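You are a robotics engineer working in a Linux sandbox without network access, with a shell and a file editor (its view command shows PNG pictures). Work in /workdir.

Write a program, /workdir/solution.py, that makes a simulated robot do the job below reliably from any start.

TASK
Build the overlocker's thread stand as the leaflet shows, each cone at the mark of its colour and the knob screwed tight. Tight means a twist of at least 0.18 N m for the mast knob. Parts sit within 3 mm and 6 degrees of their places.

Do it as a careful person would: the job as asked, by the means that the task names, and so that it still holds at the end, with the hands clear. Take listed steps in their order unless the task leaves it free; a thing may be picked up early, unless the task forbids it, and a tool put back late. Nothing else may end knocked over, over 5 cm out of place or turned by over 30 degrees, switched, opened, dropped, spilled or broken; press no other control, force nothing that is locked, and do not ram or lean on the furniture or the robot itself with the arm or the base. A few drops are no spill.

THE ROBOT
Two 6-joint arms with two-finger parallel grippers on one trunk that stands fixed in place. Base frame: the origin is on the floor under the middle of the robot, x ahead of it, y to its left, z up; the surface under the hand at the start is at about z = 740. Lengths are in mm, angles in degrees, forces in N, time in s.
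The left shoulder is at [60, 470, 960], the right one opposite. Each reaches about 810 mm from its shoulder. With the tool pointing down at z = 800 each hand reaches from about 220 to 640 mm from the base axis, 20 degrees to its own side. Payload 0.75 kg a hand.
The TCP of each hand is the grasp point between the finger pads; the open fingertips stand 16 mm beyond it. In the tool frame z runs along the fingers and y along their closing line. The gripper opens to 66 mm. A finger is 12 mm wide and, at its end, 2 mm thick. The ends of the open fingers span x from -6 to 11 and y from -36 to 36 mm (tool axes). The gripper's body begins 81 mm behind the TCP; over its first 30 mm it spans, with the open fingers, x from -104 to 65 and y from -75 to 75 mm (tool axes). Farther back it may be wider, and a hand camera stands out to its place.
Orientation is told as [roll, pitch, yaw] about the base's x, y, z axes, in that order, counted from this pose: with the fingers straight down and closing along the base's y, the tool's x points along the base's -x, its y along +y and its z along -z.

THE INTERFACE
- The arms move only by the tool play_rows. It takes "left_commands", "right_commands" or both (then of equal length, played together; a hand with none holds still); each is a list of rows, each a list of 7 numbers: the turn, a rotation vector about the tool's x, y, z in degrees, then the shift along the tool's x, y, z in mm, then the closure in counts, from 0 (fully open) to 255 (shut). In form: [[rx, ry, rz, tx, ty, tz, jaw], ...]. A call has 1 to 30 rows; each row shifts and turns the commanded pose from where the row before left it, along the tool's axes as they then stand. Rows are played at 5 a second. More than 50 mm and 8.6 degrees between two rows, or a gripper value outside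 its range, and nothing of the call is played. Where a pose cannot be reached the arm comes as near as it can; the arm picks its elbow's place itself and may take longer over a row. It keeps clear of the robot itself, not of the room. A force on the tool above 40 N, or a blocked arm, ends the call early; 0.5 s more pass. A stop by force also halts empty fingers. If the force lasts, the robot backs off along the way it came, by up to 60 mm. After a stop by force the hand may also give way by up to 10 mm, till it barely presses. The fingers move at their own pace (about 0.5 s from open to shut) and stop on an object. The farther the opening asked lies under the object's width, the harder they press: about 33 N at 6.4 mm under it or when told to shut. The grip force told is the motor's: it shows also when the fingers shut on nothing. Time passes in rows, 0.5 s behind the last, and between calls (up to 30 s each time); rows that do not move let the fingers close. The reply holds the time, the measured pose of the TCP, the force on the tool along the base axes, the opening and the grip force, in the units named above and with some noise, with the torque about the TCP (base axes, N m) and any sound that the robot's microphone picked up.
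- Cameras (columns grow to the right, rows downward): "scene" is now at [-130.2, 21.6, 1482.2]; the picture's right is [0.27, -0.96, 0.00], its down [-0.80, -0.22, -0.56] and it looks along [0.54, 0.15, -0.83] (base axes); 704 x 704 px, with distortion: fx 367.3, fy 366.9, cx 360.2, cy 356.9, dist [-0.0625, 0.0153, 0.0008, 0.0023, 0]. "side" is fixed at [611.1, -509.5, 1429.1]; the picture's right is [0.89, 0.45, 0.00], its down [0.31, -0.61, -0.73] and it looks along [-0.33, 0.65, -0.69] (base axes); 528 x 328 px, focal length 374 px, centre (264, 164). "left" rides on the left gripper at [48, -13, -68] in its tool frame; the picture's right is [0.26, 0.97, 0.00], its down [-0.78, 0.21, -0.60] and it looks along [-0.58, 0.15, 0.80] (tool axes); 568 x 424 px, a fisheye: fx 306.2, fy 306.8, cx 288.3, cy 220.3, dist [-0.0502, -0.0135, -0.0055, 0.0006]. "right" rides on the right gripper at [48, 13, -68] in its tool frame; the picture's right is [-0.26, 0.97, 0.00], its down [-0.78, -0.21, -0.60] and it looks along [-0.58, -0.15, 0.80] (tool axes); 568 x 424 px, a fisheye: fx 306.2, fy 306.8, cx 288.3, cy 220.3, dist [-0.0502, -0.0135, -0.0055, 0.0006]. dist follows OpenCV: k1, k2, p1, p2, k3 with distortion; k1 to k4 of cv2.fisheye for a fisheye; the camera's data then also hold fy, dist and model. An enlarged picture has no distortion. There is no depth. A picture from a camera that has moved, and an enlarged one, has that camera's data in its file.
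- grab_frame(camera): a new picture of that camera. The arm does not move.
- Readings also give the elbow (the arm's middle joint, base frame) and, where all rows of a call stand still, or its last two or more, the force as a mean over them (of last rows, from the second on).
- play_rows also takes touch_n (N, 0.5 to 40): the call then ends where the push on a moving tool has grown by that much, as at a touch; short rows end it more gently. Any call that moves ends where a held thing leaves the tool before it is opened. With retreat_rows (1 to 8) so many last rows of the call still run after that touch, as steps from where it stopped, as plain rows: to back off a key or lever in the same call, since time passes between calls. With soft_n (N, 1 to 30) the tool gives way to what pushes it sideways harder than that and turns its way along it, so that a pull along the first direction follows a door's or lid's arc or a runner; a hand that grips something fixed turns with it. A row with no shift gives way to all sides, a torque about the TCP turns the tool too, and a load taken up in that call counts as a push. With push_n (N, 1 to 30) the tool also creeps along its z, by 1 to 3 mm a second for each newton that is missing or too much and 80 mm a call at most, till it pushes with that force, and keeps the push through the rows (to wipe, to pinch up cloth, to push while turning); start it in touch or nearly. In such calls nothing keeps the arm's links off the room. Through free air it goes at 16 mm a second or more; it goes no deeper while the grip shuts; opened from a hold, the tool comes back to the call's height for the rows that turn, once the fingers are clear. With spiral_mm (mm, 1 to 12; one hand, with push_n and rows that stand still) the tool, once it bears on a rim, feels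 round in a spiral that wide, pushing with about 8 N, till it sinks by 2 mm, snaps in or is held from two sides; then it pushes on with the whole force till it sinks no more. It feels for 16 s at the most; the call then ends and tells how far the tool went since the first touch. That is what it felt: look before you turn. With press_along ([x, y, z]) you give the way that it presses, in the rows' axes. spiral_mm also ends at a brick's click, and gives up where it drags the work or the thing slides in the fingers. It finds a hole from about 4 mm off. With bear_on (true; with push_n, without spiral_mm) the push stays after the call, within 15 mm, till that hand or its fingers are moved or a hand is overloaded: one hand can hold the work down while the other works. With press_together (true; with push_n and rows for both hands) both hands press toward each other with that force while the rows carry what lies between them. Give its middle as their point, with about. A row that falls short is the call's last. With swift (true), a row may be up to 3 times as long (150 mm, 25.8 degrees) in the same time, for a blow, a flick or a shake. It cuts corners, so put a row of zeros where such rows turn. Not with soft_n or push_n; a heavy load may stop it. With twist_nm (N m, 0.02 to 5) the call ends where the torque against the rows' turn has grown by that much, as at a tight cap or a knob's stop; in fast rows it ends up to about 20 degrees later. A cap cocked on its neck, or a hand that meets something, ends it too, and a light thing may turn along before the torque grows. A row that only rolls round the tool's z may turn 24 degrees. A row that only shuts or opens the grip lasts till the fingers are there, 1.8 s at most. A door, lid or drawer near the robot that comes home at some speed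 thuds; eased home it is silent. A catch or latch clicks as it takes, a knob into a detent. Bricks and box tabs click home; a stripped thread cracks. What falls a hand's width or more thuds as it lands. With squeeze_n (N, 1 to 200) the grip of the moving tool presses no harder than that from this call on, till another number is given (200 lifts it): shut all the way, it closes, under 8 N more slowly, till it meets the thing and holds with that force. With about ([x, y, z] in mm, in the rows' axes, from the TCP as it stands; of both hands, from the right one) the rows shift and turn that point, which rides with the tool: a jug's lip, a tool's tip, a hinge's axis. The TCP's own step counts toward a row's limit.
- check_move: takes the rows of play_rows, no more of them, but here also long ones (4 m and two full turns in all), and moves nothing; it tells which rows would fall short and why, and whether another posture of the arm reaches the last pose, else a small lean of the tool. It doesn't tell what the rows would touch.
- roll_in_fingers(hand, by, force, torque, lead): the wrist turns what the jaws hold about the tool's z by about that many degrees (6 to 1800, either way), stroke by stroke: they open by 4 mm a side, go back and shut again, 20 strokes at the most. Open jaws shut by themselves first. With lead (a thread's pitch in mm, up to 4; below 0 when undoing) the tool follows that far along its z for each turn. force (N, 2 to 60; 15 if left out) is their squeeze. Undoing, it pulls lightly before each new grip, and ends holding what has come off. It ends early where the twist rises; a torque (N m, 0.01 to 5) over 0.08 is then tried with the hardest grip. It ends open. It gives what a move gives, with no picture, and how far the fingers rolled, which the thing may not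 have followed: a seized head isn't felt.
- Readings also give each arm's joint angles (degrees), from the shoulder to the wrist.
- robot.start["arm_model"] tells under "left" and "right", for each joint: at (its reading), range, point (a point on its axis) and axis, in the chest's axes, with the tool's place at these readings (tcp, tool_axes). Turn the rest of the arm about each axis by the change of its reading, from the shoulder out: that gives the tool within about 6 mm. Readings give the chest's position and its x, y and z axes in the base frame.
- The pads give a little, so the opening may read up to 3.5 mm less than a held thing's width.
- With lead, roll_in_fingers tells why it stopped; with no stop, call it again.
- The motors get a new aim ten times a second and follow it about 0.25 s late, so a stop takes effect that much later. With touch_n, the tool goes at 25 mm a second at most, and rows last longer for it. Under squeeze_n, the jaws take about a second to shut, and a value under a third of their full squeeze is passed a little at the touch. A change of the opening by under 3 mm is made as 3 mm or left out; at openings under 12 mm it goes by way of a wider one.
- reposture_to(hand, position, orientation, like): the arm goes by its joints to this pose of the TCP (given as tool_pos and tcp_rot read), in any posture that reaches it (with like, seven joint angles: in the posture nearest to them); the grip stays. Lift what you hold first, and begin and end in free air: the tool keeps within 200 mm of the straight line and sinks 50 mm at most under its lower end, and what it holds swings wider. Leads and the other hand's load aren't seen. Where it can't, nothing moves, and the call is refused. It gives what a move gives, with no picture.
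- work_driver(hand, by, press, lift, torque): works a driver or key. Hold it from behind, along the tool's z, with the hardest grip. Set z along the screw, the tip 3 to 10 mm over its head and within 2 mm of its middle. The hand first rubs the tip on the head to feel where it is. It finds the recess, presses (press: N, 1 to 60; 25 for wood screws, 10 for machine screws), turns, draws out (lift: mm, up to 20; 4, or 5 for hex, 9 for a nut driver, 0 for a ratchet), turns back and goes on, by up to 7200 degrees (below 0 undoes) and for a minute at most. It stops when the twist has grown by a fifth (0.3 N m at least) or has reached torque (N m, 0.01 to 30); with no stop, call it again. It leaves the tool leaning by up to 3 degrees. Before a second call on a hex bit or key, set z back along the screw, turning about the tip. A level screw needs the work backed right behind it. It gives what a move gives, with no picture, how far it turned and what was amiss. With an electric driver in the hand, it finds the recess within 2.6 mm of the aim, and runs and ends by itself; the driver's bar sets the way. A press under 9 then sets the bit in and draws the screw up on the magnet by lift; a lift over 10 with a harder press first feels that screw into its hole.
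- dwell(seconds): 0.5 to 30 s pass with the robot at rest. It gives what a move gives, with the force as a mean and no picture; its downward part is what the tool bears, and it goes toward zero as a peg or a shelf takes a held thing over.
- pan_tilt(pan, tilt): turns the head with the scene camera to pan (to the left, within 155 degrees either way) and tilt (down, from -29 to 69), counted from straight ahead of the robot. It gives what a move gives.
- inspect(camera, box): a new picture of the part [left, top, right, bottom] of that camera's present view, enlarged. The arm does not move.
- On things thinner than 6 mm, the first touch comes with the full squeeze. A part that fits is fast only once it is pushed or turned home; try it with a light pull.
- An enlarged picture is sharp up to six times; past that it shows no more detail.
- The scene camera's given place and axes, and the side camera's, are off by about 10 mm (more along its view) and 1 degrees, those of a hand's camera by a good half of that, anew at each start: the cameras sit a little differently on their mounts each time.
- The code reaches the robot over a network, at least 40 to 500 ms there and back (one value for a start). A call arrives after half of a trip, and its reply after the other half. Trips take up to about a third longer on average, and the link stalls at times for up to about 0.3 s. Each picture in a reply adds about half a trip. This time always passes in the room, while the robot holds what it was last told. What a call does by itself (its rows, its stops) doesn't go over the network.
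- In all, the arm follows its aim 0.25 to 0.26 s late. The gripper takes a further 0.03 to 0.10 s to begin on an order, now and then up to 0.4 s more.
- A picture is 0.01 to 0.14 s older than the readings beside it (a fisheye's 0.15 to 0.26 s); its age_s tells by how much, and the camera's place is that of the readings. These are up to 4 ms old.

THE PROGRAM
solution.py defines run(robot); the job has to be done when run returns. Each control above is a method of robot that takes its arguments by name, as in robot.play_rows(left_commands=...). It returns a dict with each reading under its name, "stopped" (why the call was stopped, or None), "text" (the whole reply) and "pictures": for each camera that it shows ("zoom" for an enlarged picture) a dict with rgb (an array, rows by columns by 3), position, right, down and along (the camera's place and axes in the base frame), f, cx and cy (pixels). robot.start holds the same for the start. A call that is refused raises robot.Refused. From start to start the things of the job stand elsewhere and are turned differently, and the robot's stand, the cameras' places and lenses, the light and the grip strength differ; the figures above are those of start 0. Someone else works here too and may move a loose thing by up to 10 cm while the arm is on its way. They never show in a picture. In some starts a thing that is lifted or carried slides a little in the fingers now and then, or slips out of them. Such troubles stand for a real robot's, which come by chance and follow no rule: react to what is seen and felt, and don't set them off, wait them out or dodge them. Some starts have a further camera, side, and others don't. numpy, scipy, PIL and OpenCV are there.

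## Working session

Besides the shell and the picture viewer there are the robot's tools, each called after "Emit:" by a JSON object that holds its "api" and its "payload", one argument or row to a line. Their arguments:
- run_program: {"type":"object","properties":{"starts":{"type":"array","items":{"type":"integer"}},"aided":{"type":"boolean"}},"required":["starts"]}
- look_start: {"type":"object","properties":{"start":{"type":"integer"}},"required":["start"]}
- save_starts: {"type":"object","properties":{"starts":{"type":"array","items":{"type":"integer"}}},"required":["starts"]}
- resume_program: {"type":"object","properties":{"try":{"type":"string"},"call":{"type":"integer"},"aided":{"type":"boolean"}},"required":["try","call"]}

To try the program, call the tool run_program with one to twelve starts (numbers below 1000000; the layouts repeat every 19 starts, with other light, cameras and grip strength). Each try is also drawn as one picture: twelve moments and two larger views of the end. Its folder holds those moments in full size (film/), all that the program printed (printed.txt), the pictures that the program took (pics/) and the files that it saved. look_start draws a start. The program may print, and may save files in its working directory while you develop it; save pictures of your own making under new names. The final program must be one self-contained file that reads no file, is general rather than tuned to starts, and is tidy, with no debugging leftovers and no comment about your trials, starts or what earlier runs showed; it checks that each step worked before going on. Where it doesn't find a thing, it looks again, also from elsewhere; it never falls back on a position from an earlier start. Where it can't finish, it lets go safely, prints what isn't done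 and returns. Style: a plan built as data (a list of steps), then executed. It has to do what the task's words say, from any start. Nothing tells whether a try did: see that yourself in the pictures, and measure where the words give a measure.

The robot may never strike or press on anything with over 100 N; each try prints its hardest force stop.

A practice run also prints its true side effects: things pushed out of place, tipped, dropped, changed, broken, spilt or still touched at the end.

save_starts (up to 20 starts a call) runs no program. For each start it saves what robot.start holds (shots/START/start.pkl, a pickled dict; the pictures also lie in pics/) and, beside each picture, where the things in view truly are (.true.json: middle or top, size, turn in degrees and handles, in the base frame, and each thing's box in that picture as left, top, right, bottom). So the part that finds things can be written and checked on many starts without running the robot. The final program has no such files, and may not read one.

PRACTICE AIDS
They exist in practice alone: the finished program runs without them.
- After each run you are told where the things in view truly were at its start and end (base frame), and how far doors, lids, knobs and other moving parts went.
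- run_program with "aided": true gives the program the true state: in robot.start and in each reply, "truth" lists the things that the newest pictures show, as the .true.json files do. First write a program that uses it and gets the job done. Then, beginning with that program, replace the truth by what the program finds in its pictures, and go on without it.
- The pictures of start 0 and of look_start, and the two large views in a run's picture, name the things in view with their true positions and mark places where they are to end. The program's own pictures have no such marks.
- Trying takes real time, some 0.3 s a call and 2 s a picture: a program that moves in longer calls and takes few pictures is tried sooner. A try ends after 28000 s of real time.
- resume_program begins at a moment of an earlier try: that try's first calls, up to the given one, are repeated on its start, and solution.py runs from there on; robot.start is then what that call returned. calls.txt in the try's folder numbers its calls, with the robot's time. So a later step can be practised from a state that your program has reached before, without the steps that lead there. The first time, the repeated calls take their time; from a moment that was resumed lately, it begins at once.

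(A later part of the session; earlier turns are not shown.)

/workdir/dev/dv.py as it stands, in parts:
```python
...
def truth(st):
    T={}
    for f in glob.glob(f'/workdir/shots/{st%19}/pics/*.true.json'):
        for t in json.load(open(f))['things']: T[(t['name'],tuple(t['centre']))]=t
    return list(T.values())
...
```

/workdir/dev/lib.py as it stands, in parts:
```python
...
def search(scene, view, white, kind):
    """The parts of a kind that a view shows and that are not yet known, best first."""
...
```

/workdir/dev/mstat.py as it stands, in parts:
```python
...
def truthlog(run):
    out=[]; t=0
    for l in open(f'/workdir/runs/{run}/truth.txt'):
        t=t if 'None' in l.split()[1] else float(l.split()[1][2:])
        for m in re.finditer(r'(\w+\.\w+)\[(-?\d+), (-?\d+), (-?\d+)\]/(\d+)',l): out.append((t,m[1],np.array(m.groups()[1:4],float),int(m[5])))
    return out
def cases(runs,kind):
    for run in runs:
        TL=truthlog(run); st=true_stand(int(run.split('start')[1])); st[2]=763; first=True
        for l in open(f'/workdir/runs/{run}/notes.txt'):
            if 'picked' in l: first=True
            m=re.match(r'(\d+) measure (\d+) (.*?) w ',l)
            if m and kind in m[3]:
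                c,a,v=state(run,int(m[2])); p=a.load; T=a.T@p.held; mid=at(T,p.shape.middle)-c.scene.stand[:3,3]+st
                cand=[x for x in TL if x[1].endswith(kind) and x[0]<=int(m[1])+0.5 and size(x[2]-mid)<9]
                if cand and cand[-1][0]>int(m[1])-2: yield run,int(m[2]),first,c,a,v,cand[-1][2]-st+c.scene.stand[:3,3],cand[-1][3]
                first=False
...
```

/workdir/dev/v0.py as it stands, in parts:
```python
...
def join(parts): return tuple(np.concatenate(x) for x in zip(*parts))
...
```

Emit:
{"api": "run_program", "payload": {
  "starts": [114,116,126,124,136,137,139,140,141,146,147,138],
  "aided": true
}}

```text
start 114: the program ran to its end; ended at 989 s after 614 calls; force stops 0; side effects: none; picture: runs/018_start114/film.png
truly, at the start (base frame, mm): foam pad middle [462.0, -30.0, 753.0], turned -90.0 degrees; centring insert middle [292.0, -10.0, 769.0], turned -90.0 degrees; yellow overlock cone middle [442.0, 445.0, 801.0], turned -90.0 degrees; foam pad middle [483.0, -140.0, 753.0], turned 6.0 degrees; centring insert middle [414.0, -202.0, 765.0], turned -104.0 degrees; green overlock cone middle [355.0, 675.0, 764.0], turned 173.0 degrees; foam pad middle [375.0, -30.0, 753.0], turned -90.0 degrees; centring insert middle [217.0, -10.0, 769.0], turned -90.0 degrees; red overlock cone middle [446.0, 583.0, 801.0], turned 79.0 degrees; foam pad middle [375.0, -120.0, 753.0], turned -90.0 degrees; centring insert middle [280.0, -139.0, 769.0], turned -130.0 degrees; blue overlock cone middle [347.0, 445.0, 801.0], turned -90.0 degrees; square mast middle [302.0, 204.0, 765.0], turned 177.0 degrees; thread guide bar middle [230.0, 205.0, 765.0], turned -90.0 degrees; mast knob middle [309.0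, 374.0, 759.0], turned 54.0 degrees; thread stand board middle [342.0, 205.0, 749.0], turned -90.0 degrees
truly, at the end (base frame, mm): foam pad middle [407.0, 253.0, 767.0], turned 27.0 degrees; centring insert middle [407.0, 254.0, 792.0], turned -90.0 degrees; yellow overlock cone middle [407.0, 328.0, 824.0], turned -134.0 degrees; foam pad middle [407.0, 82.0, 767.0], turned 132.0 degrees; centring insert middle [407.0, 82.0, 792.0], turned 31.0 degrees; green overlock cone middle [406.0, 254.0, 824.0], turned -150.0 degrees; foam pad middle [407.0, 328.0, 767.0], turned 13.0 degrees; centring insert middle [407.0, 328.0, 792.0], turned -104.0 degrees; red overlock cone middle [407.0, 156.0, 824.0], turned 4.0 degrees; foam pad middle [407.0, 157.0, 767.0], turned -101.0 degrees; centring insert middle [408.0, 157.0, 792.0], turned -144.0 degrees; blue overlock cone middle [406.0, 81.0, 824.0], turned -148.0 degrees; square mast middle [407.0, 205.0, 869.0], turned 3.0 degrees; thread guide bar middle [407.0, 205.0, 959.0], turned -93.0 degrees; mast knob middle [407.0, 205.0, 975.0], turned -71.0 degrees; thread stand base middle [407.0, 205.0, 791.0], turned -90.0 degrees

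start 116: the program ran to its end; ended at 591 s after 223 calls; force stops 0; side effects: none; picture: runs/018_start116/film.png
truly, at the start (base frame, mm): foam pad middle [462.0, -30.0, 753.0], turned -90.0 degrees; centring insert middle [352.0, -198.0, 766.0], turned -39.0 degrees; yellow overlock cone middle [486.0, 490.0, 801.0], turned 179.0 degrees; foam pad middle [422.0, -104.0, 753.0], turned 13.0 degrees; centring insert middle [332.0, -106.0, 769.0], turned 33.0 degrees; green overlock cone middle [276.0, 676.0, 763.0], turned -12.0 degrees; foam pad middle [375.0, -30.0, 753.0], turned -90.0 degrees; centring insert middle [253.0, 1.0, 769.0], turned -64.0 degrees; red overlock cone middle [393.0, 551.0, 801.0], turned 37.0 degrees; foam pad middle [432.0, -199.0, 750.0], turned 14.0 degrees; centring insert middle [217.0, -95.0, 769.0], turned -90.0 degrees; blue overlock cone middle [287.0, 492.0, 801.0], turned 126.0 degrees; square mast middle [302.0, 204.0, 765.0], turned 177.0 degrees; thread guide bar middle [230.0, 205.0, 765.0], turned -90.0 degrees; mast knob middle [247.0, 425.0, 759.0], turned -90.0 degrees; thread stand base middle [407.0, 205.0, 791.0], turned -90.0 degrees
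truly, at the end (base frame, mm): foam pad middle [407.0, 253.0, 767.0], turned 44.0 degrees; centring insert middle [352.0, -198.0, 766.0], turned -39.0 degrees; yellow overlock cone middle [486.0, 490.0, 801.0], turned 179.0 degrees; foam pad middle [422.0, -104.0, 753.0], turned 13.0 degrees; centring insert middle [332.0, -106.0, 769.0], turned 33.0 degrees; green overlock cone middle [276.0, 676.0, 763.0], turned -12.0 degrees; foam pad middle [407.0, 328.0, 767.0], turned 163.0 degrees; centring insert middle [253.0, 1.0, 769.0], turned -64.0 degrees; red overlock cone middle [393.0, 551.0, 801.0], turned 37.0 degrees; foam pad middle [384.0, -281.0, 744.0], turned 2.0 degrees; centring insert middle [217.0, -95.0, 769.0], turned -90.0 degrees; blue overlock cone middle [287.0, 492.0, 801.0], turned 126.0 degrees; square mast middle [302.0, 204.0, 765.0], turned 177.0 degrees; thread guide bar middle [230.0, 205.0, 765.0], turned -90.0 degrees; mast knob middle [247.0, 425.0, 759.0], turned -90.0 degrees; ribbon reel middle [567.0, -510.0, 749.0], turned -75.0 degrees
the foam pad could not be fitted

start 126: the program ran to its end; ended at 2122 s after 1136 calls; force stops 0; side effects: none; picture: runs/018_start126/film.png
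truly, at the start (base frame, mm): foam pad middle [494.0, -59.0, 753.0], turned -75.0 degrees; centring insert middle [295.0, -87.0, 769.0], turned 148.0 degrees; yellow overlock cone middle [496.0, 509.0, 801.0], turned 75.0 degrees; foam pad middle [514.0, -151.0, 751.0], turned -179.0 degrees; centring insert middle [292.0, -172.0, 769.0], turned 165.0 degrees; green overlock cone middle [325.0, 677.0, 763.0], turned 30.0 degrees; foam pad middle [375.0, -30.0, 753.0], turned -90.0 degrees; centring insert middle [275.0, 12.0, 769.0], turned -11.0 degrees; red overlock cone middle [468.0, 686.0, 763.0], turned -170.0 degrees; foam pad middle [375.0, -120.0, 753.0], turned -90.0 degrees; centring insert middle [374.0, -202.0, 765.0], turned 98.0 degrees; blue overlock cone middle [307.0, 456.0, 801.0], turned -92.0 degrees; square mast middle [302.0, 204.0, 765.0], turned 175.0 degrees; thread guide bar middle [230.0, 205.0, 765.0], turned -90.0 degrees; mast knob middle [241.0, 450.0, 759.0], turned 96.0 degrees; thread stand base middle [407.0, 205.0, 791.0], turned -90.0 degrees
truly, at the end (base frame, mm): foam pad middle [494.0, -59.0, 753.0], turned -75.0 degrees; centring insert middle [308.0, -90.0, 769.0], turned 59.0 degrees; yellow overlock cone middle [496.0, 509.0, 801.0], turned 75.0 degrees; foam pad middle [514.0, -151.0, 751.0], turned -179.0 degrees; centring insert middle [292.0, -172.0, 769.0], turned 165.0 degrees; green overlock cone middle [325.0, 677.0, 763.0], turned 30.0 degrees; foam pad middle [401.0, 332.0, 789.0], turned 50.0 degrees; centring insert middle [265.0, 55.0, 769.0], turned 1.0 degrees; red overlock cone middle [468.0, 686.0, 763.0], turned -170.0 degrees; foam pad middle [419.0, 1.0, 753.0], turned 133.0 degrees; centring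 insert middle [374.0, -203.0, 765.0], turned 98.0 degrees; blue overlock cone middle [307.0, 456.0, 801.0], turned -92.0 degrees; square mast middle [302.0, 204.0, 765.0], turned 175.0 degrees; thread guide bar middle [230.0, 205.0, 765.0], turned -90.0 degrees; mast knob middle [241.0, 450.0, 759.0], turned 96.0 degrees; ribbon reel middle [567.0, -510.0, 749.0], turned -75.0 degrees
the foam pad could not be fitted

start 124: the program ran to its end; ended at 2010 s after 1032 calls; force stops 0; side effects: none; picture: runs/018_start124/film.png
truly, at the start (base frame, mm): foam pad middle [505.0, -193.0, 753.0], turned 80.0 degrees; centring insert middle [285.0, -263.0, 769.0], turned -35.0 degrees; yellow overlock cone middle [479.0, 334.0, 801.0], turned 1.0 degrees; foam pad middle [505.0, -271.0, 753.0], turned 86.0 degrees; centring insert middle [292.0, -195.0, 769.0], turned -90.0 degrees; green overlock cone middle [392.0, 452.0, 801.0], turned -150.0 degrees; foam pad middle [387.0, -125.0, 753.0], turned 176.0 degrees; centring insert middle [252.0, -90.0, 769.0], turned -90.0 degrees; red overlock cone middle [588.0, 466.0, 764.0], turned -29.0 degrees; foam pad middle [407.0, -206.0, 753.0], turned 20.0 degrees; centring insert middle [217.0, -195.0, 769.0], turned -90.0 degrees; blue overlock cone middle [357.0, 365.0, 801.0], turned 87.0 degrees; square mast middle [302.0, 104.0, 765.0], turned 176.0 degrees; thread guide bar middle [230.0, 105.0, 765.0], turned -90.0 degrees; mast knob middle [302.0, 246.0, 759.0], turned 179.0 degrees; thread stand base middle [407.0, 105.0, 791.0], turned -90.0 degrees
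truly, at the end (base frame, mm): foam pad middle [282.0, 84.0, 775.0], turned -68.0 degrees; centring insert middle [285.0, -263.0, 769.0], turned -35.0 degrees; yellow overlock cone middle [479.0, 334.0, 801.0], turned 1.0 degrees; foam pad middle [505.0, -271.0, 753.0], turned 86.0 degrees; centring insert middle [292.0, -195.0, 769.0], turned -90.0 degrees; green overlock cone middle [392.0, 452.0, 801.0], turned -150.0 degrees; foam pad middle [407.0, 228.0, 767.0], turned -91.0 degrees; centring insert middle [252.0, -90.0, 769.0], turned -90.0 degrees; red overlock cone middle [588.0, 466.0, 764.0], turned -29.0 degrees; foam pad middle [288.0, -30.0, 753.0], turned 17.0 degrees; centring insert middle [217.0, -195.0, 769.0], turned -90.0 degrees; blue overlock cone middle [357.0, 365.0, 801.0], turned 87.0 degrees; square mast middle [286.0, 103.0, 761.0], turned -90.0 degrees; thread guide bar middle [230.0, 105.0, 765.0], turned -90.0 degrees; mast knob middle [302.0, 246.0, 759.0], turned 179.0 degrees; ribbon reel middle [567.0, -610.0, 749.0], turned -75.0 degrees
the foam pad could not be fitted

start 136: the program ran to its end; ended at 872 s after 497 calls; force stops 0; side effects: none; picture: runs/018_start136/film.png
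truly, at the start (base frame, mm): foam pad middle [462.0, 70.0, 753.0], turned -90.0 degrees; centring insert middle [324.0, 161.0, 769.0], turned 88.0 degrees; yellow overlock cone middle [428.0, 552.0, 801.0], turned -157.0 degrees; foam pad middle [455.0, -65.0, 753.0], turned 83.0 degrees; centring insert middle [286.0, -36.0, 769.0], turned 91.0 degrees; green overlock cone middle [347.0, 640.0, 801.0], turned -90.0 degrees; foam pad middle [375.0, 70.0, 753.0], turned -90.0 degrees; centring insert middle [217.0, 90.0, 769.0], turned -90.0 degrees; red overlock cone middle [554.0, 764.0, 763.0], turned -33.0 degrees; foam pad middle [363.0, -59.0, 753.0], turned -134.0 degrees; centring insert middle [217.0, 5.0, 769.0], turned -90.0 degrees; blue overlock cone middle [347.0, 545.0, 801.0], turned -90.0 degrees; square mast middle [302.0, 304.0, 765.0], turned 176.0 degrees; thread guide bar middle [230.0, 305.0, 765.0], turned -90.0 degrees; mast knob middle [319.0, 452.0, 759.0], turned -42.0 degrees; thread stand base middle [407.0, 305.0, 791.0], turned -90.0 degrees
truly, at the end (base frame, mm): foam pad middle [407.0, 353.0, 767.0], turned -17.0 degrees; centring insert middle [407.0, 428.0, 792.0], turned 27.0 degrees; yellow overlock cone middle [407.0, 428.0, 824.0], turned -172.0 degrees; foam pad middle [407.0, 182.0, 767.0], turned -79.0 degrees; centring insert middle [408.0, 182.0, 792.0], turned 107.0 degrees; green overlock cone middle [408.0, 352.0, 824.0], turned 149.0 degrees; foam pad middle [407.0, 428.0, 767.0], turned -44.0 degrees; centring insert middle [407.0, 352.0, 792.0], turned -151.0 degrees; red overlock cone middle [554.0, 764.0, 763.0], turned -33.0 degrees; foam pad middle [407.0, 257.0, 767.0], turned -13.0 degrees; centring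 insert middle [407.0, 257.0, 792.0], turned 165.0 degrees; blue overlock cone middle [347.0, 545.0, 801.0], turned -90.0 degrees; square mast middle [302.0, 304.0, 765.0], turned 176.0 degrees; thread guide bar middle [230.0, 305.0, 765.0], turned -90.0 degrees; mast knob middle [319.0, 452.0, 759.0], turned -42.0 degrees; thread stand base middle [407.0, 305.0, 791.0], turned -90.0 degrees
truly, parts that move: white sample box left lid wing turns from 90 (shut) to 0 (open) degrees: 0 at the start, 0 to 0 on the way, 0 at the end
the red cone could not be fitted

start 137: the program ran to its end; ended at 1070 s after 636 calls; force stops 0; side effects: none; picture: runs/018_start137/film.png
truly, at the start (base frame, mm): foam pad middle [509.0, -72.0, 753.0], turned -146.0 degrees; centring insert middle [410.0, -86.0, 769.0], turned -97.0 degrees; yellow overlock cone middle [492.0, 395.0, 801.0], turned -90.0 degrees; foam pad middle [561.0, -193.0, 751.0], turned -5.0 degrees; centring insert middle [334.0, -192.0, 769.0], turned -153.0 degrees; green overlock cone middle [356.0, 482.0, 801.0], turned -175.0 degrees; foam pad middle [454.0, -244.0, 751.0], turned -75.0 degrees; centring insert middle [267.0, -60.0, 769.0], turned -90.0 degrees; red overlock cone middle [506.0, 508.0, 801.0], turned -163.0 degrees; foam pad middle [425.0, -170.0, 753.0], turned -90.0 degrees; centring insert middle [330.0, -82.0, 769.0], turned -162.0 degrees; blue overlock cone middle [417.0, 405.0, 801.0], turned 82.0 degrees; square mast middle [352.0, 154.0, 765.0], turned 178.0 degrees; thread guide bar middle [280.0, 155.0, 765.0], turned -90.0 degrees; mast knob middle [333.0, 302.0, 759.0], turned -72.0 degrees; thread stand board middle [392.0, 155.0, 749.0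], turned -90.0 degrees
truly, at the end (base frame, mm): foam pad middle [457.0, 278.0, 767.0], turned -58.0 degrees; centring insert middle [457.0, 107.0, 792.0], turned -170.0 degrees; yellow overlock cone middle [457.0, 277.0, 824.0], turned -75.0 degrees; foam pad middle [458.0, 32.0, 767.0], turned -18.0 degrees; centring insert middle [457.0, 32.0, 792.0], turned -5.0 degrees; green overlock cone middle [456.0, 204.0, 824.0], turned 140.0 degrees; foam pad middle [457.0, 107.0, 767.0], turned -60.0 degrees; centring insert middle [457.0, 278.0, 792.0], turned -75.0 degrees; red overlock cone middle [458.0, 106.0, 824.0], turned 152.0 degrees; foam pad middle [457.0, 202.0, 767.0], turned -57.0 degrees; centring insert middle [457.0, 203.0, 792.0], turned 170.0 degrees; blue overlock cone middle [456.0, 32.0, 824.0], turned 82.0 degrees; square mast middle [457.0, 155.0, 869.0], turned 1.0 degrees; thread guide bar middle [457.0, 155.0, 959.0], turned -94.0 degrees; mast knob middle [457.0, 155.0, 975.0], turned -127.0 degrees; thread stand board middle [392.0, 155.0, 749.0], turned -90.0 degrees

start 139: the program ran to its end; ended at 775 s after 474 calls; force stops 1, the hardest at 40 N; side effects: none; picture: runs/018_start139/film.png
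truly, at the start (base frame, mm): foam pad middle [462.0, 70.0, 753.0], turned -90.0 degrees; centring insert middle [304.0, 141.0, 769.0], turned 14.0 degrees; yellow overlock cone middle [442.0, 545.0, 801.0], turned -90.0 degrees; foam pad middle [510.0, -22.0, 751.0], turned -136.0 degrees; centring insert middle [306.0, 40.0, 769.0], turned 177.0 degrees; green overlock cone middle [400.0, 684.0, 801.0], turned 148.0 degrees; foam pad middle [375.0, 70.0, 753.0], turned -90.0 degrees; centring insert middle [303.0, -64.0, 769.0], turned 56.0 degrees; red overlock cone middle [593.0, 655.0, 764.0], turned 108.0 degrees; foam pad middle [409.0, -28.0, 753.0], turned -157.0 degrees; centring insert middle [217.0, 5.0, 769.0], turned -90.0 degrees; blue overlock cone middle [367.0, 591.0, 801.0], turned 79.0 degrees; square mast middle [302.0, 304.0, 765.0], turned 177.0 degrees; thread guide bar middle [230.0, 305.0, 765.0], turned -90.0 degrees; mast knob middle [279.0, 476.0, 759.0], turned 51.0 degrees; thread stand base middle [407.0, 305.0, 791.0], turned -90.0 degrees
truly, at the end (base frame, mm): foam pad middle [407.0, 353.0, 767.0], turned -15.0 degrees; centring insert middle [408.0, 427.0, 792.0], turned 80.0 degrees; yellow overlock cone middle [408.0, 427.0, 824.0], turned -46.0 degrees; foam pad middle [407.0, 182.0, 767.0], turned -14.0 degrees; centring insert middle [407.0, 257.0, 792.0], turned 176.0 degrees; green overlock cone middle [409.0, 353.0, 824.0], turned 59.0 degrees; foam pad middle [407.0, 427.0, 767.0], turned -45.0 degrees; centring insert middle [407.0, 182.0, 792.0], turned 70.0 degrees; red overlock cone middle [593.0, 655.0, 764.0], turned 108.0 degrees; foam pad middle [407.0, 257.0, 767.0], turned -51.0 degrees; centring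 insert middle [408.0, 353.0, 792.0], turned -152.0 degrees; blue overlock cone middle [367.0, 591.0, 801.0], turned 79.0 degrees; square mast middle [302.0, 303.0, 765.0], turned 176.0 degrees; thread guide bar middle [230.0, 305.0, 765.0], turned -90.0 degrees; mast knob middle [279.0, 476.0, 759.0], turned 51.0 degrees; thread stand base middle [407.0, 305.0, 791.0], turned -90.0 degrees
truly, parts that move: white sample box lid flap turns from 90 (shut) to 0 (open) degrees: 0 at the start, 0 to 0 on the way, 0 at the end; white sample box left lid wing turns from 90 (shut) to 0 (open) degrees: 0 at the start, 0 to 0 on the way, 0 at the end
the red cone could not be fitted

start 140: the program ran to its end; ended at 1160 s after 649 calls; force stops 0; side effects: none; picture: runs/018_start140/film.png
truly, at the start (base frame, mm): foam pad middle [458.0, -65.0, 753.0], turned 19.0 degrees; centring insert middle [305.0, -128.0, 769.0], turned 119.0 degrees; yellow overlock cone middle [384.0, 390.0, 801.0], turned 115.0 degrees; foam pad middle [508.0, -193.0, 752.0], turned 40.0 degrees; centring insert middle [294.0, -234.0, 769.0], turned 124.0 degrees; green overlock cone middle [291.0, 529.0, 801.0], turned 91.0 degrees; foam pad middle [375.0, -80.0, 753.0], turned -90.0 degrees; centring insert middle [278.0, -25.0, 769.0], turned 170.0 degrees; red overlock cone middle [465.0, 527.0, 801.0], turned 170.0 degrees; foam pad middle [375.0, -170.0, 753.0], turned -90.0 degrees; centring insert middle [374.0, -252.0, 765.0], turned -36.0 degrees; blue overlock cone middle [283.0, 361.0, 801.0], turned -151.0 degrees; square mast middle [302.0, 154.0, 765.0], turned 178.0 degrees; thread guide bar middle [230.0, 155.0, 765.0], turned -90.0 degrees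; mast knob middle [258.0, 458.0, 759.0], turned 30.0 degrees; thread stand base middle [407.0, 155.0, 791.0], turned -90.0 degrees
truly, at the end (base frame, mm): foam pad middle [407.0, 203.0, 767.0], turned 174.0 degrees; centring insert middle [407.0, 203.0, 792.0], turned 103.0 degrees; yellow overlock cone middle [407.0, 278.0, 824.0], turned 100.0 degrees; foam pad middle [408.0, 32.0, 767.0], turned 148.0 degrees; centring insert middle [407.0, 106.0, 792.0], turned -71.0 degrees; green overlock cone middle [408.0, 203.0, 824.0], turned 31.0 degrees; foam pad middle [407.0, 277.0, 767.0], turned 90.0 degrees; centring insert middle [407.0, 277.0, 792.0], turned -175.0 degrees; red overlock cone middle [408.0, 107.0, 824.0], turned 111.0 degrees; foam pad middle [407.0, 107.0, 767.0], turned 62.0 degrees; centring insert middle [407.0, 31.0, 792.0], turned 107.0 degrees; blue overlock cone middle [407.0, 31.0, 824.0], turned -106.0 degrees; square mast middle [407.0, 155.0, 869.0], turned 2.0 degrees; thread guide bar middle [407.0, 155.0, 959.0], turned -94.0 degrees; mast knob middle [407.0, 155.0, 975.0], turned 135.0 degrees; ribbon reel middle [567.0, -560.0, 749.0], turned -75.0 degrees

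start 141: the program ran to its end; ended at 1091 s after 602 calls; force stops 0; side effects: none; picture: runs/018_start141/film.png
truly, at the start (base frame, mm): foam pad middle [307.0, -148.0, 751.0], turned -81.0 degrees; centring insert middle [308.0, 24.0, 769.0], turned -46.0 degrees; yellow overlock cone middle [476.0, 466.0, 801.0], turned 75.0 degrees; foam pad middle [509.0, -137.0, 753.0], turned 138.0 degrees; centring insert middle [318.0, -70.0, 769.0], turned 119.0 degrees; green overlock cone middle [337.0, 638.0, 801.0], turned 168.0 degrees; foam pad middle [425.0, -39.0, 753.0], turned 180.0 degrees; centring insert middle [358.0, 105.0, 769.0], turned 119.0 degrees; red overlock cone middle [573.0, 732.0, 763.0], turned -15.0 degrees; foam pad middle [406.0, -114.0, 753.0], turned 171.0 degrees; centring insert middle [492.0, 28.0, 769.0], turned -105.0 degrees; blue overlock cone middle [390.0, 548.0, 801.0], turned 67.0 degrees; square mast middle [352.0, 254.0, 765.0], turned 176.0 degrees; thread guide bar middle [280.0, 255.0, 765.0], turned -90.0 degrees; mast knob middle [310.0, 503.0, 759.0], turned -57.0 degrees; thread stand board middle [392.0, 255.0, 749.0], turned -90.0 degrees
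truly, at the end (base frame, mm): foam pad middle [457.0, 303.0, 767.0], turned -83.0 degrees; centring insert middle [457.0, 303.0, 792.0], turned -46.0 degrees; yellow overlock cone middle [457.0, 377.0, 824.0], turned 75.0 degrees; foam pad middle [457.0, 132.0, 767.0], turned -91.0 degrees; centring insert middle [457.0, 207.0, 792.0], turned 119.0 degrees; green overlock cone middle [458.0, 303.0, 824.0], turned 94.0 degrees; foam pad middle [457.0, 378.0, 767.0], turned -45.0 degrees; centring insert middle [457.0, 377.0, 792.0], turned 179.0 degrees; red overlock cone middle [457.0, 207.0, 824.0], turned -63.0 degrees; foam pad middle [457.0, 207.0, 767.0], turned 92.0 degrees; centring insert middle [457.0, 132.0, 792.0], turned -150.0 degrees; blue overlock cone middle [456.0, 131.0, 824.0], turned -8.0 degrees; square mast middle [457.0, 255.0, 869.0], turned 2.0 degrees; thread guide bar middle [457.0, 255.0, 959.0], turned -94.0 degrees; mast knob middle [457.0, 255.0, 975.0], turned -168.0 degrees; thread stand board middle [392.0, 255.0, 749.0], turned -90.0 degrees
truly, parts that move: white sample box left lid wing turns from 90 (shut) to 0 (open) degrees: 0 at the start, 0 to 0 on the way, 0 at the end

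start 146: the program ran to its end; ended at 1109 s after 664 calls; force stops 0; side effects: none; picture: runs/018_start146/film.png
truly, at the start (base frame, mm): foam pad middle [560.0, 42.0, 751.0], turned -55.0 degrees; centring insert middle [311.0, -77.0, 769.0], turned 135.0 degrees; yellow overlock cone middle [495.0, 520.0, 801.0], turned 98.0 degrees; foam pad middle [539.0, -52.0, 753.0], turned 149.0 degrees; centring insert middle [342.0, 5.0, 769.0], turned -90.0 degrees; green overlock cone middle [375.0, 777.0, 763.0], turned -160.0 degrees; foam pad middle [425.0, 70.0, 753.0], turned -90.0 degrees; centring insert middle [267.0, 90.0, 769.0], turned -90.0 degrees; red overlock cone middle [472.0, 644.0, 801.0], turned 164.0 degrees; foam pad middle [430.0, -86.0, 753.0], turned 94.0 degrees; centring insert middle [267.0, 5.0, 769.0], turned -90.0 degrees; blue overlock cone middle [397.0, 545.0, 801.0], turned -90.0 degrees; square mast middle [352.0, 304.0, 765.0], turned 176.0 degrees; thread guide bar middle [280.0, 305.0, 765.0], turned -90.0 degrees; mast knob middle [306.0, 506.0, 759.0], turned 30.0 degrees; thread stand board middle [392.0, 305.0, 749.0], turned -90.0 degrees
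truly, at the end (base frame, mm): foam pad middle [458.0, 353.0, 767.0], turned 61.0 degrees; centring insert middle [457.0, 182.0, 792.0], turned 166.0 degrees; yellow overlock cone middle [458.0, 427.0, 824.0], turned 68.0 degrees; foam pad middle [457.0, 182.0, 767.0], turned -102.0 degrees; centring insert middle [457.0, 257.0, 792.0], turned -59.0 degrees; green overlock cone middle [457.0, 352.0, 824.0], turned -151.0 degrees; foam pad middle [457.0, 428.0, 767.0], turned -179.0 degrees; centring insert middle [457.0, 427.0, 792.0], turned -45.0 degrees; red overlock cone middle [457.0, 257.0, 824.0], turned 105.0 degrees; foam pad middle [457.0, 256.0, 767.0], turned 61.0 degrees; centring insert middle [457.0, 353.0, 792.0], turned -121.0 degrees; blue overlock cone middle [457.0, 182.0, 824.0], turned -164.0 degrees; square mast middle [457.0, 305.0, 869.0], turned 1.0 degrees; thread guide bar middle [457.0, 305.0, 959.0], turned -95.0 degrees; mast knob middle [457.0, 305.0, 975.0], turned -97.0 degrees; thread stand board middle [392.0, 305.0, 749.0], turned -90.0 degrees
truly, parts that move: white sample box left lid wing turns from 90 (shut) to 0 (open) degrees: 0 at the start, 0 to 0 on the way, 0 at the end

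start 147: the program ran to its end; ended at 1445 s after 914 calls; force stops 0; side effects: none; picture: runs/018_start147/film.png
truly, at the start (base frame, mm): foam pad middle [566.0, -111.0, 750.0], turned -89.0 degrees; centring insert middle [342.0, -60.0, 769.0], turned -90.0 degrees; yellow overlock cone middle [508.0, 374.0, 801.0], turned -141.0 degrees; foam pad middle [556.0, -189.0, 752.0], turned 103.0 degrees; centring insert middle [325.0, -144.0, 769.0], turned 8.0 degrees; green overlock cone middle [368.0, 523.0, 801.0], turned 17.0 degrees; foam pad middle [425.0, -80.0, 753.0], turned -90.0 degrees; centring insert middle [312.0, -252.0, 765.0], turned -7.0 degrees; red overlock cone middle [513.0, 639.0, 763.0], turned 171.0 degrees; foam pad middle [405.0, -216.0, 753.0], turned -153.0 degrees; centring insert middle [267.0, -145.0, 769.0], turned -90.0 degrees; blue overlock cone middle [381.0, 390.0, 801.0], turned 24.0 degrees; square mast middle [352.0, 154.0, 765.0], turned 176.0 degrees; thread guide bar middle [280.0, 155.0, 765.0], turned -90.0 degrees; mast knob middle [310.0, 329.0, 759.0], turned 17.0 degrees; thread stand board middle [392.0, 155.0, 749.0], turned -90.0 degrees
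truly, at the end (base frame, mm): foam pad middle [457.0, 107.0, 767.0], turned 60.0 degrees; centring insert middle [456.0, 278.0, 792.0], turned -44.0 degrees; yellow overlock cone middle [456.0, 277.0, 824.0], turned 145.0 degrees; foam pad middle [457.0, 31.0, 767.0], turned -169.0 degrees; centring insert middle [457.0, 107.0, 792.0], turned 5.0 degrees; green overlock cone middle [457.0, 201.0, 824.0], turned -56.0 degrees; foam pad middle [457.0, 278.0, 767.0], turned 61.0 degrees; centring insert middle [456.0, 32.0, 792.0], turned 175.0 degrees; red overlock cone middle [457.0, 106.0, 824.0], turned 100.0 degrees; foam pad middle [457.0, 203.0, 767.0], turned -89.0 degrees; centring insert middle [457.0, 202.0, 792.0], turned 30.0 degrees; blue overlock cone middle [456.0, 33.0, 824.0], turned 40.0 degrees; square mast middle [457.0, 155.0, 869.0], turned 0.0 degrees; thread guide bar middle [457.0, 155.0, 959.0], turned -90.0 degrees; mast knob middle [308.0, 307.0, 763.0], turned -105.0 degrees; thread stand board middle [392.0, 155.0, 749.0], turned -90.0 degrees
the knob could not be fitted

start 138: the program ran to its end; ended at 1162 s after 701 calls; force stops 0; side effects: none; picture: runs/018_start138/film.png
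truly, at the start (base frame, mm): foam pad middle [462.0, -30.0, 753.0], turned -90.0 degrees; centring insert middle [287.0, -200.0, 765.0], turned -38.0 degrees; yellow overlock cone middle [457.0, 416.0, 801.0], turned 76.0 degrees; foam pad middle [463.0, -180.0, 753.0], turned -15.0 degrees; centring insert middle [283.0, -31.0, 769.0], turned 104.0 degrees; green overlock cone middle [361.0, 563.0, 801.0], turned 163.0 degrees; foam pad middle [367.0, -48.0, 753.0], turned 54.0 degrees; centring insert middle [217.0, -10.0, 769.0], turned -90.0 degrees; red overlock cone middle [473.0, 545.0, 801.0], turned -15.0 degrees; foam pad middle [368.0, -180.0, 753.0], turned 76.0 degrees; centring insert middle [250.0, -97.0, 769.0], turned -168.0 degrees; blue overlock cone middle [347.0, 445.0, 801.0], turned -90.0 degrees; square mast middle [302.0, 204.0, 765.0], turned 178.0 degrees; thread guide bar middle [230.0, 205.0, 765.0], turned -90.0 degrees; mast knob middle [285.0, 470.0, 759.0], turned -12.0 degrees; thread stand base middle [407.0, 205.0, 791.0], turned -90.0 degrees
truly, at the end (base frame, mm): foam pad middle [407.0, 328.0, 767.0], turned 48.0 degrees; centring insert middle [407.0, 82.0, 792.0], turned 124.0 degrees; yellow overlock cone middle [406.0, 329.0, 824.0], turned 16.0 degrees; foam pad middle [407.0, 252.0, 767.0], turned 61.0 degrees; centring insert middle [407.0, 252.0, 792.0], turned 150.0 degrees; green overlock cone middle [408.0, 252.0, 824.0], turned 103.0 degrees; foam pad middle [408.0, 82.0, 767.0], turned 105.0 degrees; centring insert middle [407.0, 328.0, 792.0], turned -104.0 degrees; red overlock cone middle [408.0, 156.0, 824.0], turned -75.0 degrees; foam pad middle [407.0, 157.0, 767.0], turned 121.0 degrees; centring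 insert middle [407.0, 156.0, 792.0], turned -123.0 degrees; blue overlock cone middle [407.0, 82.0, 824.0], turned -135.0 degrees; square mast middle [407.0, 205.0, 869.0], turned 2.0 degrees; thread guide bar middle [407.0, 205.0, 959.0], turned -95.0 degrees; mast knob middle [407.0, 205.0, 975.0], turned -127.0 degrees; thread stand base middle [407.0, 205.0, 791.0], turned -90.0 degrees
```

```bash
cd /workdir; python3 dev/rep.py 018
```

```text
== 018_start114 165 107 41 48 41 33 32 42 35 88 36 34 41 34 145 ['989 cpu 102.68']
   s0 t108x2 bar:LOST | s1 t249 foam pad: the foam pad does not show in the hand | s1 t271 confirm False foam pad | s1 t329 STOP the held thing left the tool | s14 t846 picked False knob
== 018_start116 134 46 ['591 cpu 294.43']
   s0 t108 bar:LOST | s2 t270x2 STOP the held thing left the tool | s2 t348 pad:LOST | s2 t348 picked False foam pad | s2 t358x8 foam pad: no way to carry it | s2 t563 GAVE UP the foam pad could not be fitted
== 018_start124 178 ['2010 cpu 262.53']
   s1 t321 STOP the held thing left the tool | s1 t494x9 pad:LOST | s1 t503x9 foam pad: not found: foam pad | s1 t2004 GAVE UP the foam pad could not be fitted
== 018_start126 ['2122 cpu 199.88']
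   s0 t206x2 STOP the held thing left the tool | s0 t230 confirm False foam pad | s0 t287x4 pad:LOST | s0 t397x5 foam pad: not found: foam pad | s0 t1228 foam pad: the left arm is held up | s0 t1254 picked False foam pad | s0 t1473x4 foam pad: there is no place to put the foam pad down | s0 t1953 GAVE UP the foam pad could not be fitted
== 018_start136 179 44 46 54 92 43 95 37 38 45 ['872 cpu 168.41']
   s0 t176 bar:LOST | s2 t291 insert:LOST | s4 t417 centring insert: the centring insert has turned in the hand | s6 t534x2 centring insert: the fingers did not get round the centring insert | s10 t733x10 red cone: no way to carry it | s10 t866 GAVE UP the red cone could not be fitted
== 018_start137 149 73 76 59 46 51 42 44 47 41 42 41 48 42 197 ['1070 cpu 82.51']
   s3 t376 picked False foam pad | s14 t999x3 STOP the held thing left the tool
== 018_start138 220 186 68 36 39 34 35 94 36 35 35 32 44 30 169 ['1162 cpu 235.58']
   s0 t110 bar:LOST | s0 t168x2 STOP the held thing left the tool | s2 t470 foam pad: no way to carry it | s7 t697 centring insert: the fingers did not get round the centring insert | s14 t998 picked False knob | s14 t1136 STOP the held thing left the tool
== 018_start139 138 42 36 173 35 36 32 30 33 32 ['775 cpu 149.42']
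   s3 t289 STOP the held thing left the tool | s3 t314 STOP the force on the tool passed | s3 t345 foam pad: the fingers did not get round the foam pad | s3 t376 foam pad: the foam pad does not show in the hand | s10 t643x10 red cone: no way to carry it | s10 t771 GAVE UP the red cone could not be fitted
== 018_start140 164 44 193 51 48 44 48 39 40 40 44 44 51 50 175 ['1160 cpu 88.87']
   s2 t334 foam pad: the right arm cannot reach its goal | s2 t377 foam pad: the foam pad does not show in the hand | s2 t412 confirm False foam pad | s14 t1130 STOP the held thing left the tool
== 018_start141 124 84 51 53 46 40 42 34 41 43 158 48 48 39 163 ['1090 cpu 109.28']
   s10 t644 picked False red cone | s10 t665x2 red cone: the fingers did not get round the red cone | s14 t928 picked False knob
== 018_start146 183 69 82 42 48 44 38 48 40 82 39 41 51 37 196 ['1109 cpu 94.07']
   s0 t109 bar:LOST | s0 t187 foam pad: the fingers did not get round the foam pad | s14 t983 knob: the fingers missed the knob
== 018_start147 130 74 87 49 46 116 61 43 42 41 248 66 48 55 ['1445 cpu 180.98']
   s5 t463x2 centring insert: the fingers did not get round the centring insert | s6 t581 centring insert: the fingers did not get round the centring insert | s10 t766x4 picked False red cone | s10 t833x3 red cone: the fingers did not get round the red cone | s11 t1021 blue cone: the fingers did not get round the blue cone | s14 t1323 knob: the knob does not go in | s14 t1346x2 picked False knob | s14 t1376 knob:LOST | s14 t1386x8 knob: no way to carry it | s14 t1439 GAVE UP the knob could not be fitted
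```

```bash
cd /workdir; cat > dev/w.py <<'E'
"""notes and truth between two times: python3 w.py 018_start126 180 240 [truth name filter]"""
import sys,re
run,a,b=sys.argv[1],float(sys.argv[2]),float(sys.argv[3]); f=sys.argv[4] if len(sys.argv)>4 else ''; W=int(sys.argv[5]) if len(sys.argv)>5 else 170
out=[];t=0
for l in open(f'/workdir/runs/{run}/notes.txt'):
    if l[0].isdigit() and a<=int(l.split()[0])<=b and '!!' not in l:
        l=re.sub(r' +',' ',l.rstrip()).replace('[ ','[').replace('the commanded pose is now the measured one','').replace('centring ','').replace('foam ','')
        l=re.sub(r"scores \[(.*?)\]",lambda m:'sc '+' '.join(m[1].replace("'",'').split(', ')[-2:]),l)
        if not re.fullmatch(r'\d+ observe \d+ \w+',l): out.append((int(l.split()[0]),l[:W]))
for l in open(f'/workdir/runs/{run}/truth.txt'):
    t=t if 'None' in l.split()[1] else float(l.split()[1][2:])
    m=[x for x in re.findall(r'\w+\.\w+\[.*?\]/\d+',l) if f in x]
    if a<=t<=b and m: out.append((round(t)-0.1,'      T '+' '.join(m).replace(', ',',')))
last=''
for t,l in sorted(out,key=lambda x:x[0]): print(l,end='' if 0 else '\n')
E
python3 dev/w.py 018_start126 150 300
```

```text
166 observe 26 left blue cone:found[-100. 255. 36.]/0
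166 PLAN pad 123.00 left from [-31. -234. -9.] tilt 20 None
174 observe 27 left target [-0.2 -0.5 0. -0.7 -0.6 0.3]
177 slide 20 by 50 err [-2.7 1.9 -3.1] q [2 0 6 -3 0 1] F [-9 18 4]
178 slide 30 by 5 err [-0.8 0.2 -2.1] q [1 3 -1 1 1 -1] F [-8 15 5]
179 slide 5 by 8 err [0.2 -1.9 -1.1] q [1 4 -6 -3 1 2] F [-4 8 4]
180 slide 30 by 2 err [0.2 -0.4 -1.7] q [0 3 -3 -1 0 1] F [8 -20 -3]
181 slide 30 by 2 err [0.1 -0.2 -1.6] q [0 3 -2 0 0 0] F [8 -18 -4]
      T foa.pad[375,-28,754]/0
183 picked True pad w 52.60 grip 3.40
      T foa.pad[374,-25,781]/1
184 slide 12 by 35 err [-0.5 3.1 -7.3] q [-1 4 6 0 -4 3] F [4 -9 -7]
      T foa.pad[426,267,879]/13
      T foa.pad[405,330,850]/1
      T foa.pad[404,330,850]/1
195 measure 28 pad w 48.60 moved [0.1 -0.2 0.1 -1.3 0.4 0.5] sc 0.84/57 0.84/57 stand 0.79/70 [-0.6 -0.4 -0.5] at [-3.3 125.6 82. ]
      T foa.pad[406,327,845]/1
197 slide 6 by 6 err [-1.4 -0.5 -0.2] q [-3 0 3 8 1 -8] F [-11 4 2]
      T foa.pad[407,327,843]/1
198 slide 6 by 3 err [-0.4 -1. 0.5] q [-2 0 0 7 2 -6] F [-10 2 3]
      T foa.pad[405,327,841]/1
199 slide 30 by 2 err [-1.8 -0.5 -0.5] q [-2 -1 4 6 -1 -5] F [4 0 4]
      T foa.pad[405,327,840]/0
200 slide 30 by 2 err [-2.3 -0.8 -0.8] q [0 -1 4 3 -1 -1] F [-6 2 2]
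      T foa.pad[407,327,841]/1
202 slide 30 by 3 err [-0.8 -1.1 0.1] q [1 0 1 2 0 0] F [-7 1 0]
      T foa.pad[405,326,834]/30
203 slide 3 by 11 err [-1.8 -0.9 0.7] q [0 -3 4 3 0 -2] F [0 0 6]
203 measure 29 pad w 48.60 moved [3. -25.7 0.2 -1.1 -0.1 -2.4] sc 0.54/56 1.00/54 stand 0.72/60 [-0. -1.1 -0.4] at [-0. 123.2 64.3]
      T foa.pad[401,331,789]/90
206 STOP left stopped in row 5 (left hand): the held thing left the tool; 
206 slide 12 by 56 err [0.2 -0.7 3.4] q [5 -14 9 -8 -13 2] F [-4 1 2]
206 PRINT pad: the left arm was stopped
      T foa.pad[400,332,789]/90
210 slide 8 by 20 err [-1.6 -1.5 -3.1] q [1 4 2 3 -3 0] F [0 -1 -8]
217 sight 30 pad 0.16/67 [-0. 0.2 0. 1.5 -0.2 -0.8]
223 sight 31 pad 0.48/60 [-0.3 -0.4 -0. -4.2 1.6 1.2]
230 sight 32 pad 0.25/57 [0.1 0.1 -0. 0.8 -0.3 1.1]
230 confirm False pad
277 observe 41 left pad:found[93. -348. -1.]/15
287 observe 42 right pad:LOST[93. -348. -1.]/15
```

```bash
cd /workdir; python3 dev/w.py 018_start114 228 250 pad | tail -22; echo; python3 dev/w.py 018_start114 322 335 pad; echo;  python3 dev/w.py 018_start116 262 280 pad; echo; python3 dev/w.py 018_start124 310 325 pad
```

```text
234 observe 36 left target [0.1 -0.7 -0.1 0.4 -1.1 0.4]
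      T foa.pad[404,-14,753]/0
237 slide 20 by 53 err [-1.3 -0.6 -2.5] q [2 4 -3 -2 2 1] F [-13 17 3]
238 slide 30 by 3 err [-0.5 -1.4 -0.6] q [2 3 -5 -2 3 2] F [-13 17 4]
240 slide 5 by 9 err [0.1 0.2 -0.9] q [-1 0 1 4 -2 -3] F [-13 16 5]
241 picked True pad w 47.60 grip 0.10
243 slide 12 by 35 err [-0.8 2.3 -11.8] q [-1 12 -3 0 0 1] F [11 -16 -8]
249 PRINT pad: the pad does not show in the hand

322 slide 6 by 4 err [-1.5 -0.6 -1.8] q [0 0 3 5 -3 -5] F [2 -2 5]
      T foa.pad[406,252,841]/1
323 slide 6 by 2 err [-0.5 -0.2 -0.4] q [0 -1 1 2 -2 -3] F [-7 5 4]
      T foa.pad[407,253,831]/1
325 slide 3 by 12 err [0.1 1.3 0.8] q [-1 -2 2 -2 0 0] F [-1 1 4]
325 measure 47 pad w 49.10 moved [0. -0.2 0.1 -0.6 0.2 -0.1] sc 0.95/56 0.91/57 stand 0.85/158 [-0.4 -0.1 -0.3] at [-0. 48.2 62.5]
      T foa.pad[407,253,776]/0
327 slide 12 by 55 err [0.2 1.5 0.5] q [-1 -1 1 -1 2 0] F [3 -2 5]
      T foa.pad[407,253,769]/4
329 STOP left stopped in row 4 (left hand): the held thing left the tool; 
329 slide 4 by 10 err [0.5 1.8 0.8] q [-2 -1 0 -1 3 -3] F [-3 3 0]
      T foa.pad[407,253,767]/0
331 slide 8 by 20 err [-0.7 2.7 -3.6] q [-1 1 6 -3 -6 3] F [0 0 -8]
334 sight 48 pad 0.82/67 [0.2 -0.2 0. -0.2 0.2 0.2]
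334 confirm True pad
334 STEP 2 call 187
334 PLAN pad -48.00 left from [-32. -325. -10.] tilt 30 None

264 slide 20 by 55 err [-0.7 1.4 -2. ] q [0 6 -7 5 6 -5] F [4 2 4]
265 slide 30 by 3 err [-0.3 1.1 0. ] q [0 4 -7 2 7 -2] F [8 7 -3]
      T foa.pad[407,252,767]/0
266 slide 5 by 10 err [-0.6 0.1 -0.5] q [0 4 -5 2 7 -3] F [12 11 11]
      T foa.pad[429,-198,751]/15
268 picked True pad w 53.30 grip 4.00
      T foa.pad[426,-200,750]/13
270 STOP right stopped in row 4 (right hand): the held thing left the tool; 
270 slide 12 by 35 err [-2.4 -1. -5.2] q [0 6 2 1 0 0] F [4 2 1]
270 PRINT pad: the right arm was stopped
274 slide 8 by 20 err [-1.3 -2.5 -5. ] q [-1 3 7 0 -6 0] F [3 2 -7]
279 observe 35 right pad:found[20. -404. -13.]/13

      T foa.pad[352,24,872]/32
      T foa.pad[287,77,783]/3
      T foa.pad[288,75,782]/4
318 measure 35 pad w 46.00 moved [-0. -0.1 0. 1.1 0. 1.8] sc 0.78/58 0.78/58 stand 0.91/46 [1. -0.3 -0.7] at [-119.1 -29.8 14.8]
      T foa.pad[288,83,776]/76
321 STOP right stopped in row 3 (right hand): the held thing left the tool; 
321 slide 12 by 22 err [2.1 0.5 -2. ] q [0 3 -2 -3 -4 -2] F [3 3 3]
321 PRINT pad: the right arm was stopped
      T foa.pad[283,85,775]/89
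      T foa.pad[282,84,775]/90
325 slide 8 by 20 err [-1.8 -2.7 -6.9] q [1 4 6 0 -4 -1] F [7 12 -7]
```

```bash
cd /workdir; python3 - <<'E'
import glob,re,numpy as np
from collections import defaultdict
E=defaultdict(list)
for d in sorted(glob.glob('runs/018*')):
    for l in open(d+'/notes.txt'):
        if ' PLAN ' in l: k=l.split()[2:4]; k=k[0] if k[1][0] in '-0123456789' else k[1]
        m=re.search(r'slide 3 by \d+ err \[(.*?)\]',l)
        if m: e=np.array(m[1].split(),float); E[k].append(np.hypot(*e[:2]))
for k,v in E.items(): print(k,len(v),np.percentile(v,[25,50,75,90,100]).round(1))
E
python3 dev/w.py 018_start138 160 175 pad; python3 dev/w.py 018_start139 280 316 pad | cut -c1-130
```

```text
pad 49 [0.5 1.  1.3 2.1 3.2]
insert 44 [0.4 0.7 1.1 2.2 5. ]
cone 32 [0.6 0.8 1.1 1.5 2. ]
mast 7 [0.2 0.6 1.1 2.  2.9]
bar 11 [0.3 0.6 0.9 1.2 2.3]
knob 23 [0.6 1.1 1.6 2.2 2.9]
160 slide 20 by 50 err [1.4 2.5 -3.5] q [-2 5 -3 -1 5 -4] F [-11 22 3]
161 slide 30 by 3 err [0.3 -0. 0.3] q [0 -1 1 0 -1 -3] F [3 -6 2]
162 slide 5 by 10 err [-0.9 1.3 -2. ] q [1 1 2 -2 1 1] F [-10 20 6]
163 slide 30 by 3 err [0.8 -1.7 1.5] q [1 1 -5 -2 1 1] F [-6 14 -2]
164 slide 30 by 2 err [0.7 -1. 0.2] q [0 1 -3 1 0 -1] F [8 -19 -4]
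      T foa.pad[367,-49,754]/1
165 picked True pad w 53.00 grip 8.10
      T foa.pad[367,-45,753]/0
168 STOP left stopped in row 4 (left hand): the held thing left the tool; 
168 slide 12 by 35 err [-1.6 2.4 -9.1] q [1 11 -4 0 6 -1] F [-5 12 0]
168 PRINT pad: the left arm was stopped
171 slide 8 by 20 err [-0.5 2.7 -7.1] q [-1 4 7 -1 -5 1] F [12 -24 -6]
282 slide 20 by 55 err [-2.3 0.7 -4. ] q [2 2 2 -4 1 2] F [-14 15 4]
283 slide 30 by 4 err [-1.7 0.9 -2.4] q [0 0 3 1 1 -2] F [-13 13 5]
284 slide 30 by 3 err [-0.2 -0.5 0.2] q [0 1 -2 0 1 -3] F [-2 2 -5]
285 slide 5 by 10 err [-0.7 0.1 -1.2] q [1 3 -5 -1 6 0] F [-15 16 5]
      T foa.pad[511,-23,752]/16
287 picked True pad w 51.00 grip 4.80
      T foa.pad[509,-22,752]/16
289 STOP left stopped in row 4 (left hand): the held thing left the tool; 
289 slide 12 by 35 err [0.9 -2.2 0.1] q [1 7 -13 -1 7 1] F [1 0 0]
289 PRINT pad: the left arm was stopped
294 slide 8 by 20 err [-1. 1.9 -8.5] q [-1 7 0 2 0 -2] F [17 -20 -6]
303 observe 41 left pad:found[102. -325. -12.]/16
309 PLAN pad -123.00 left from [102. -326. -12.] tilt 50 None
312 observe 43 left target [-1.3 1.5 -0.1 -0.2 0.5 -1. ]
314 STOP left stopped in row 4 (left hand): the force on the tool passed its limit at 40 N (the readings are from after the stop);
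314 slide 20 by 47 err [-20.1 6.1 -9.6] q [15 -14 43 -20 4 25] F [10 -13 -1]
314 PRINT pad: the left arm was stopped
```

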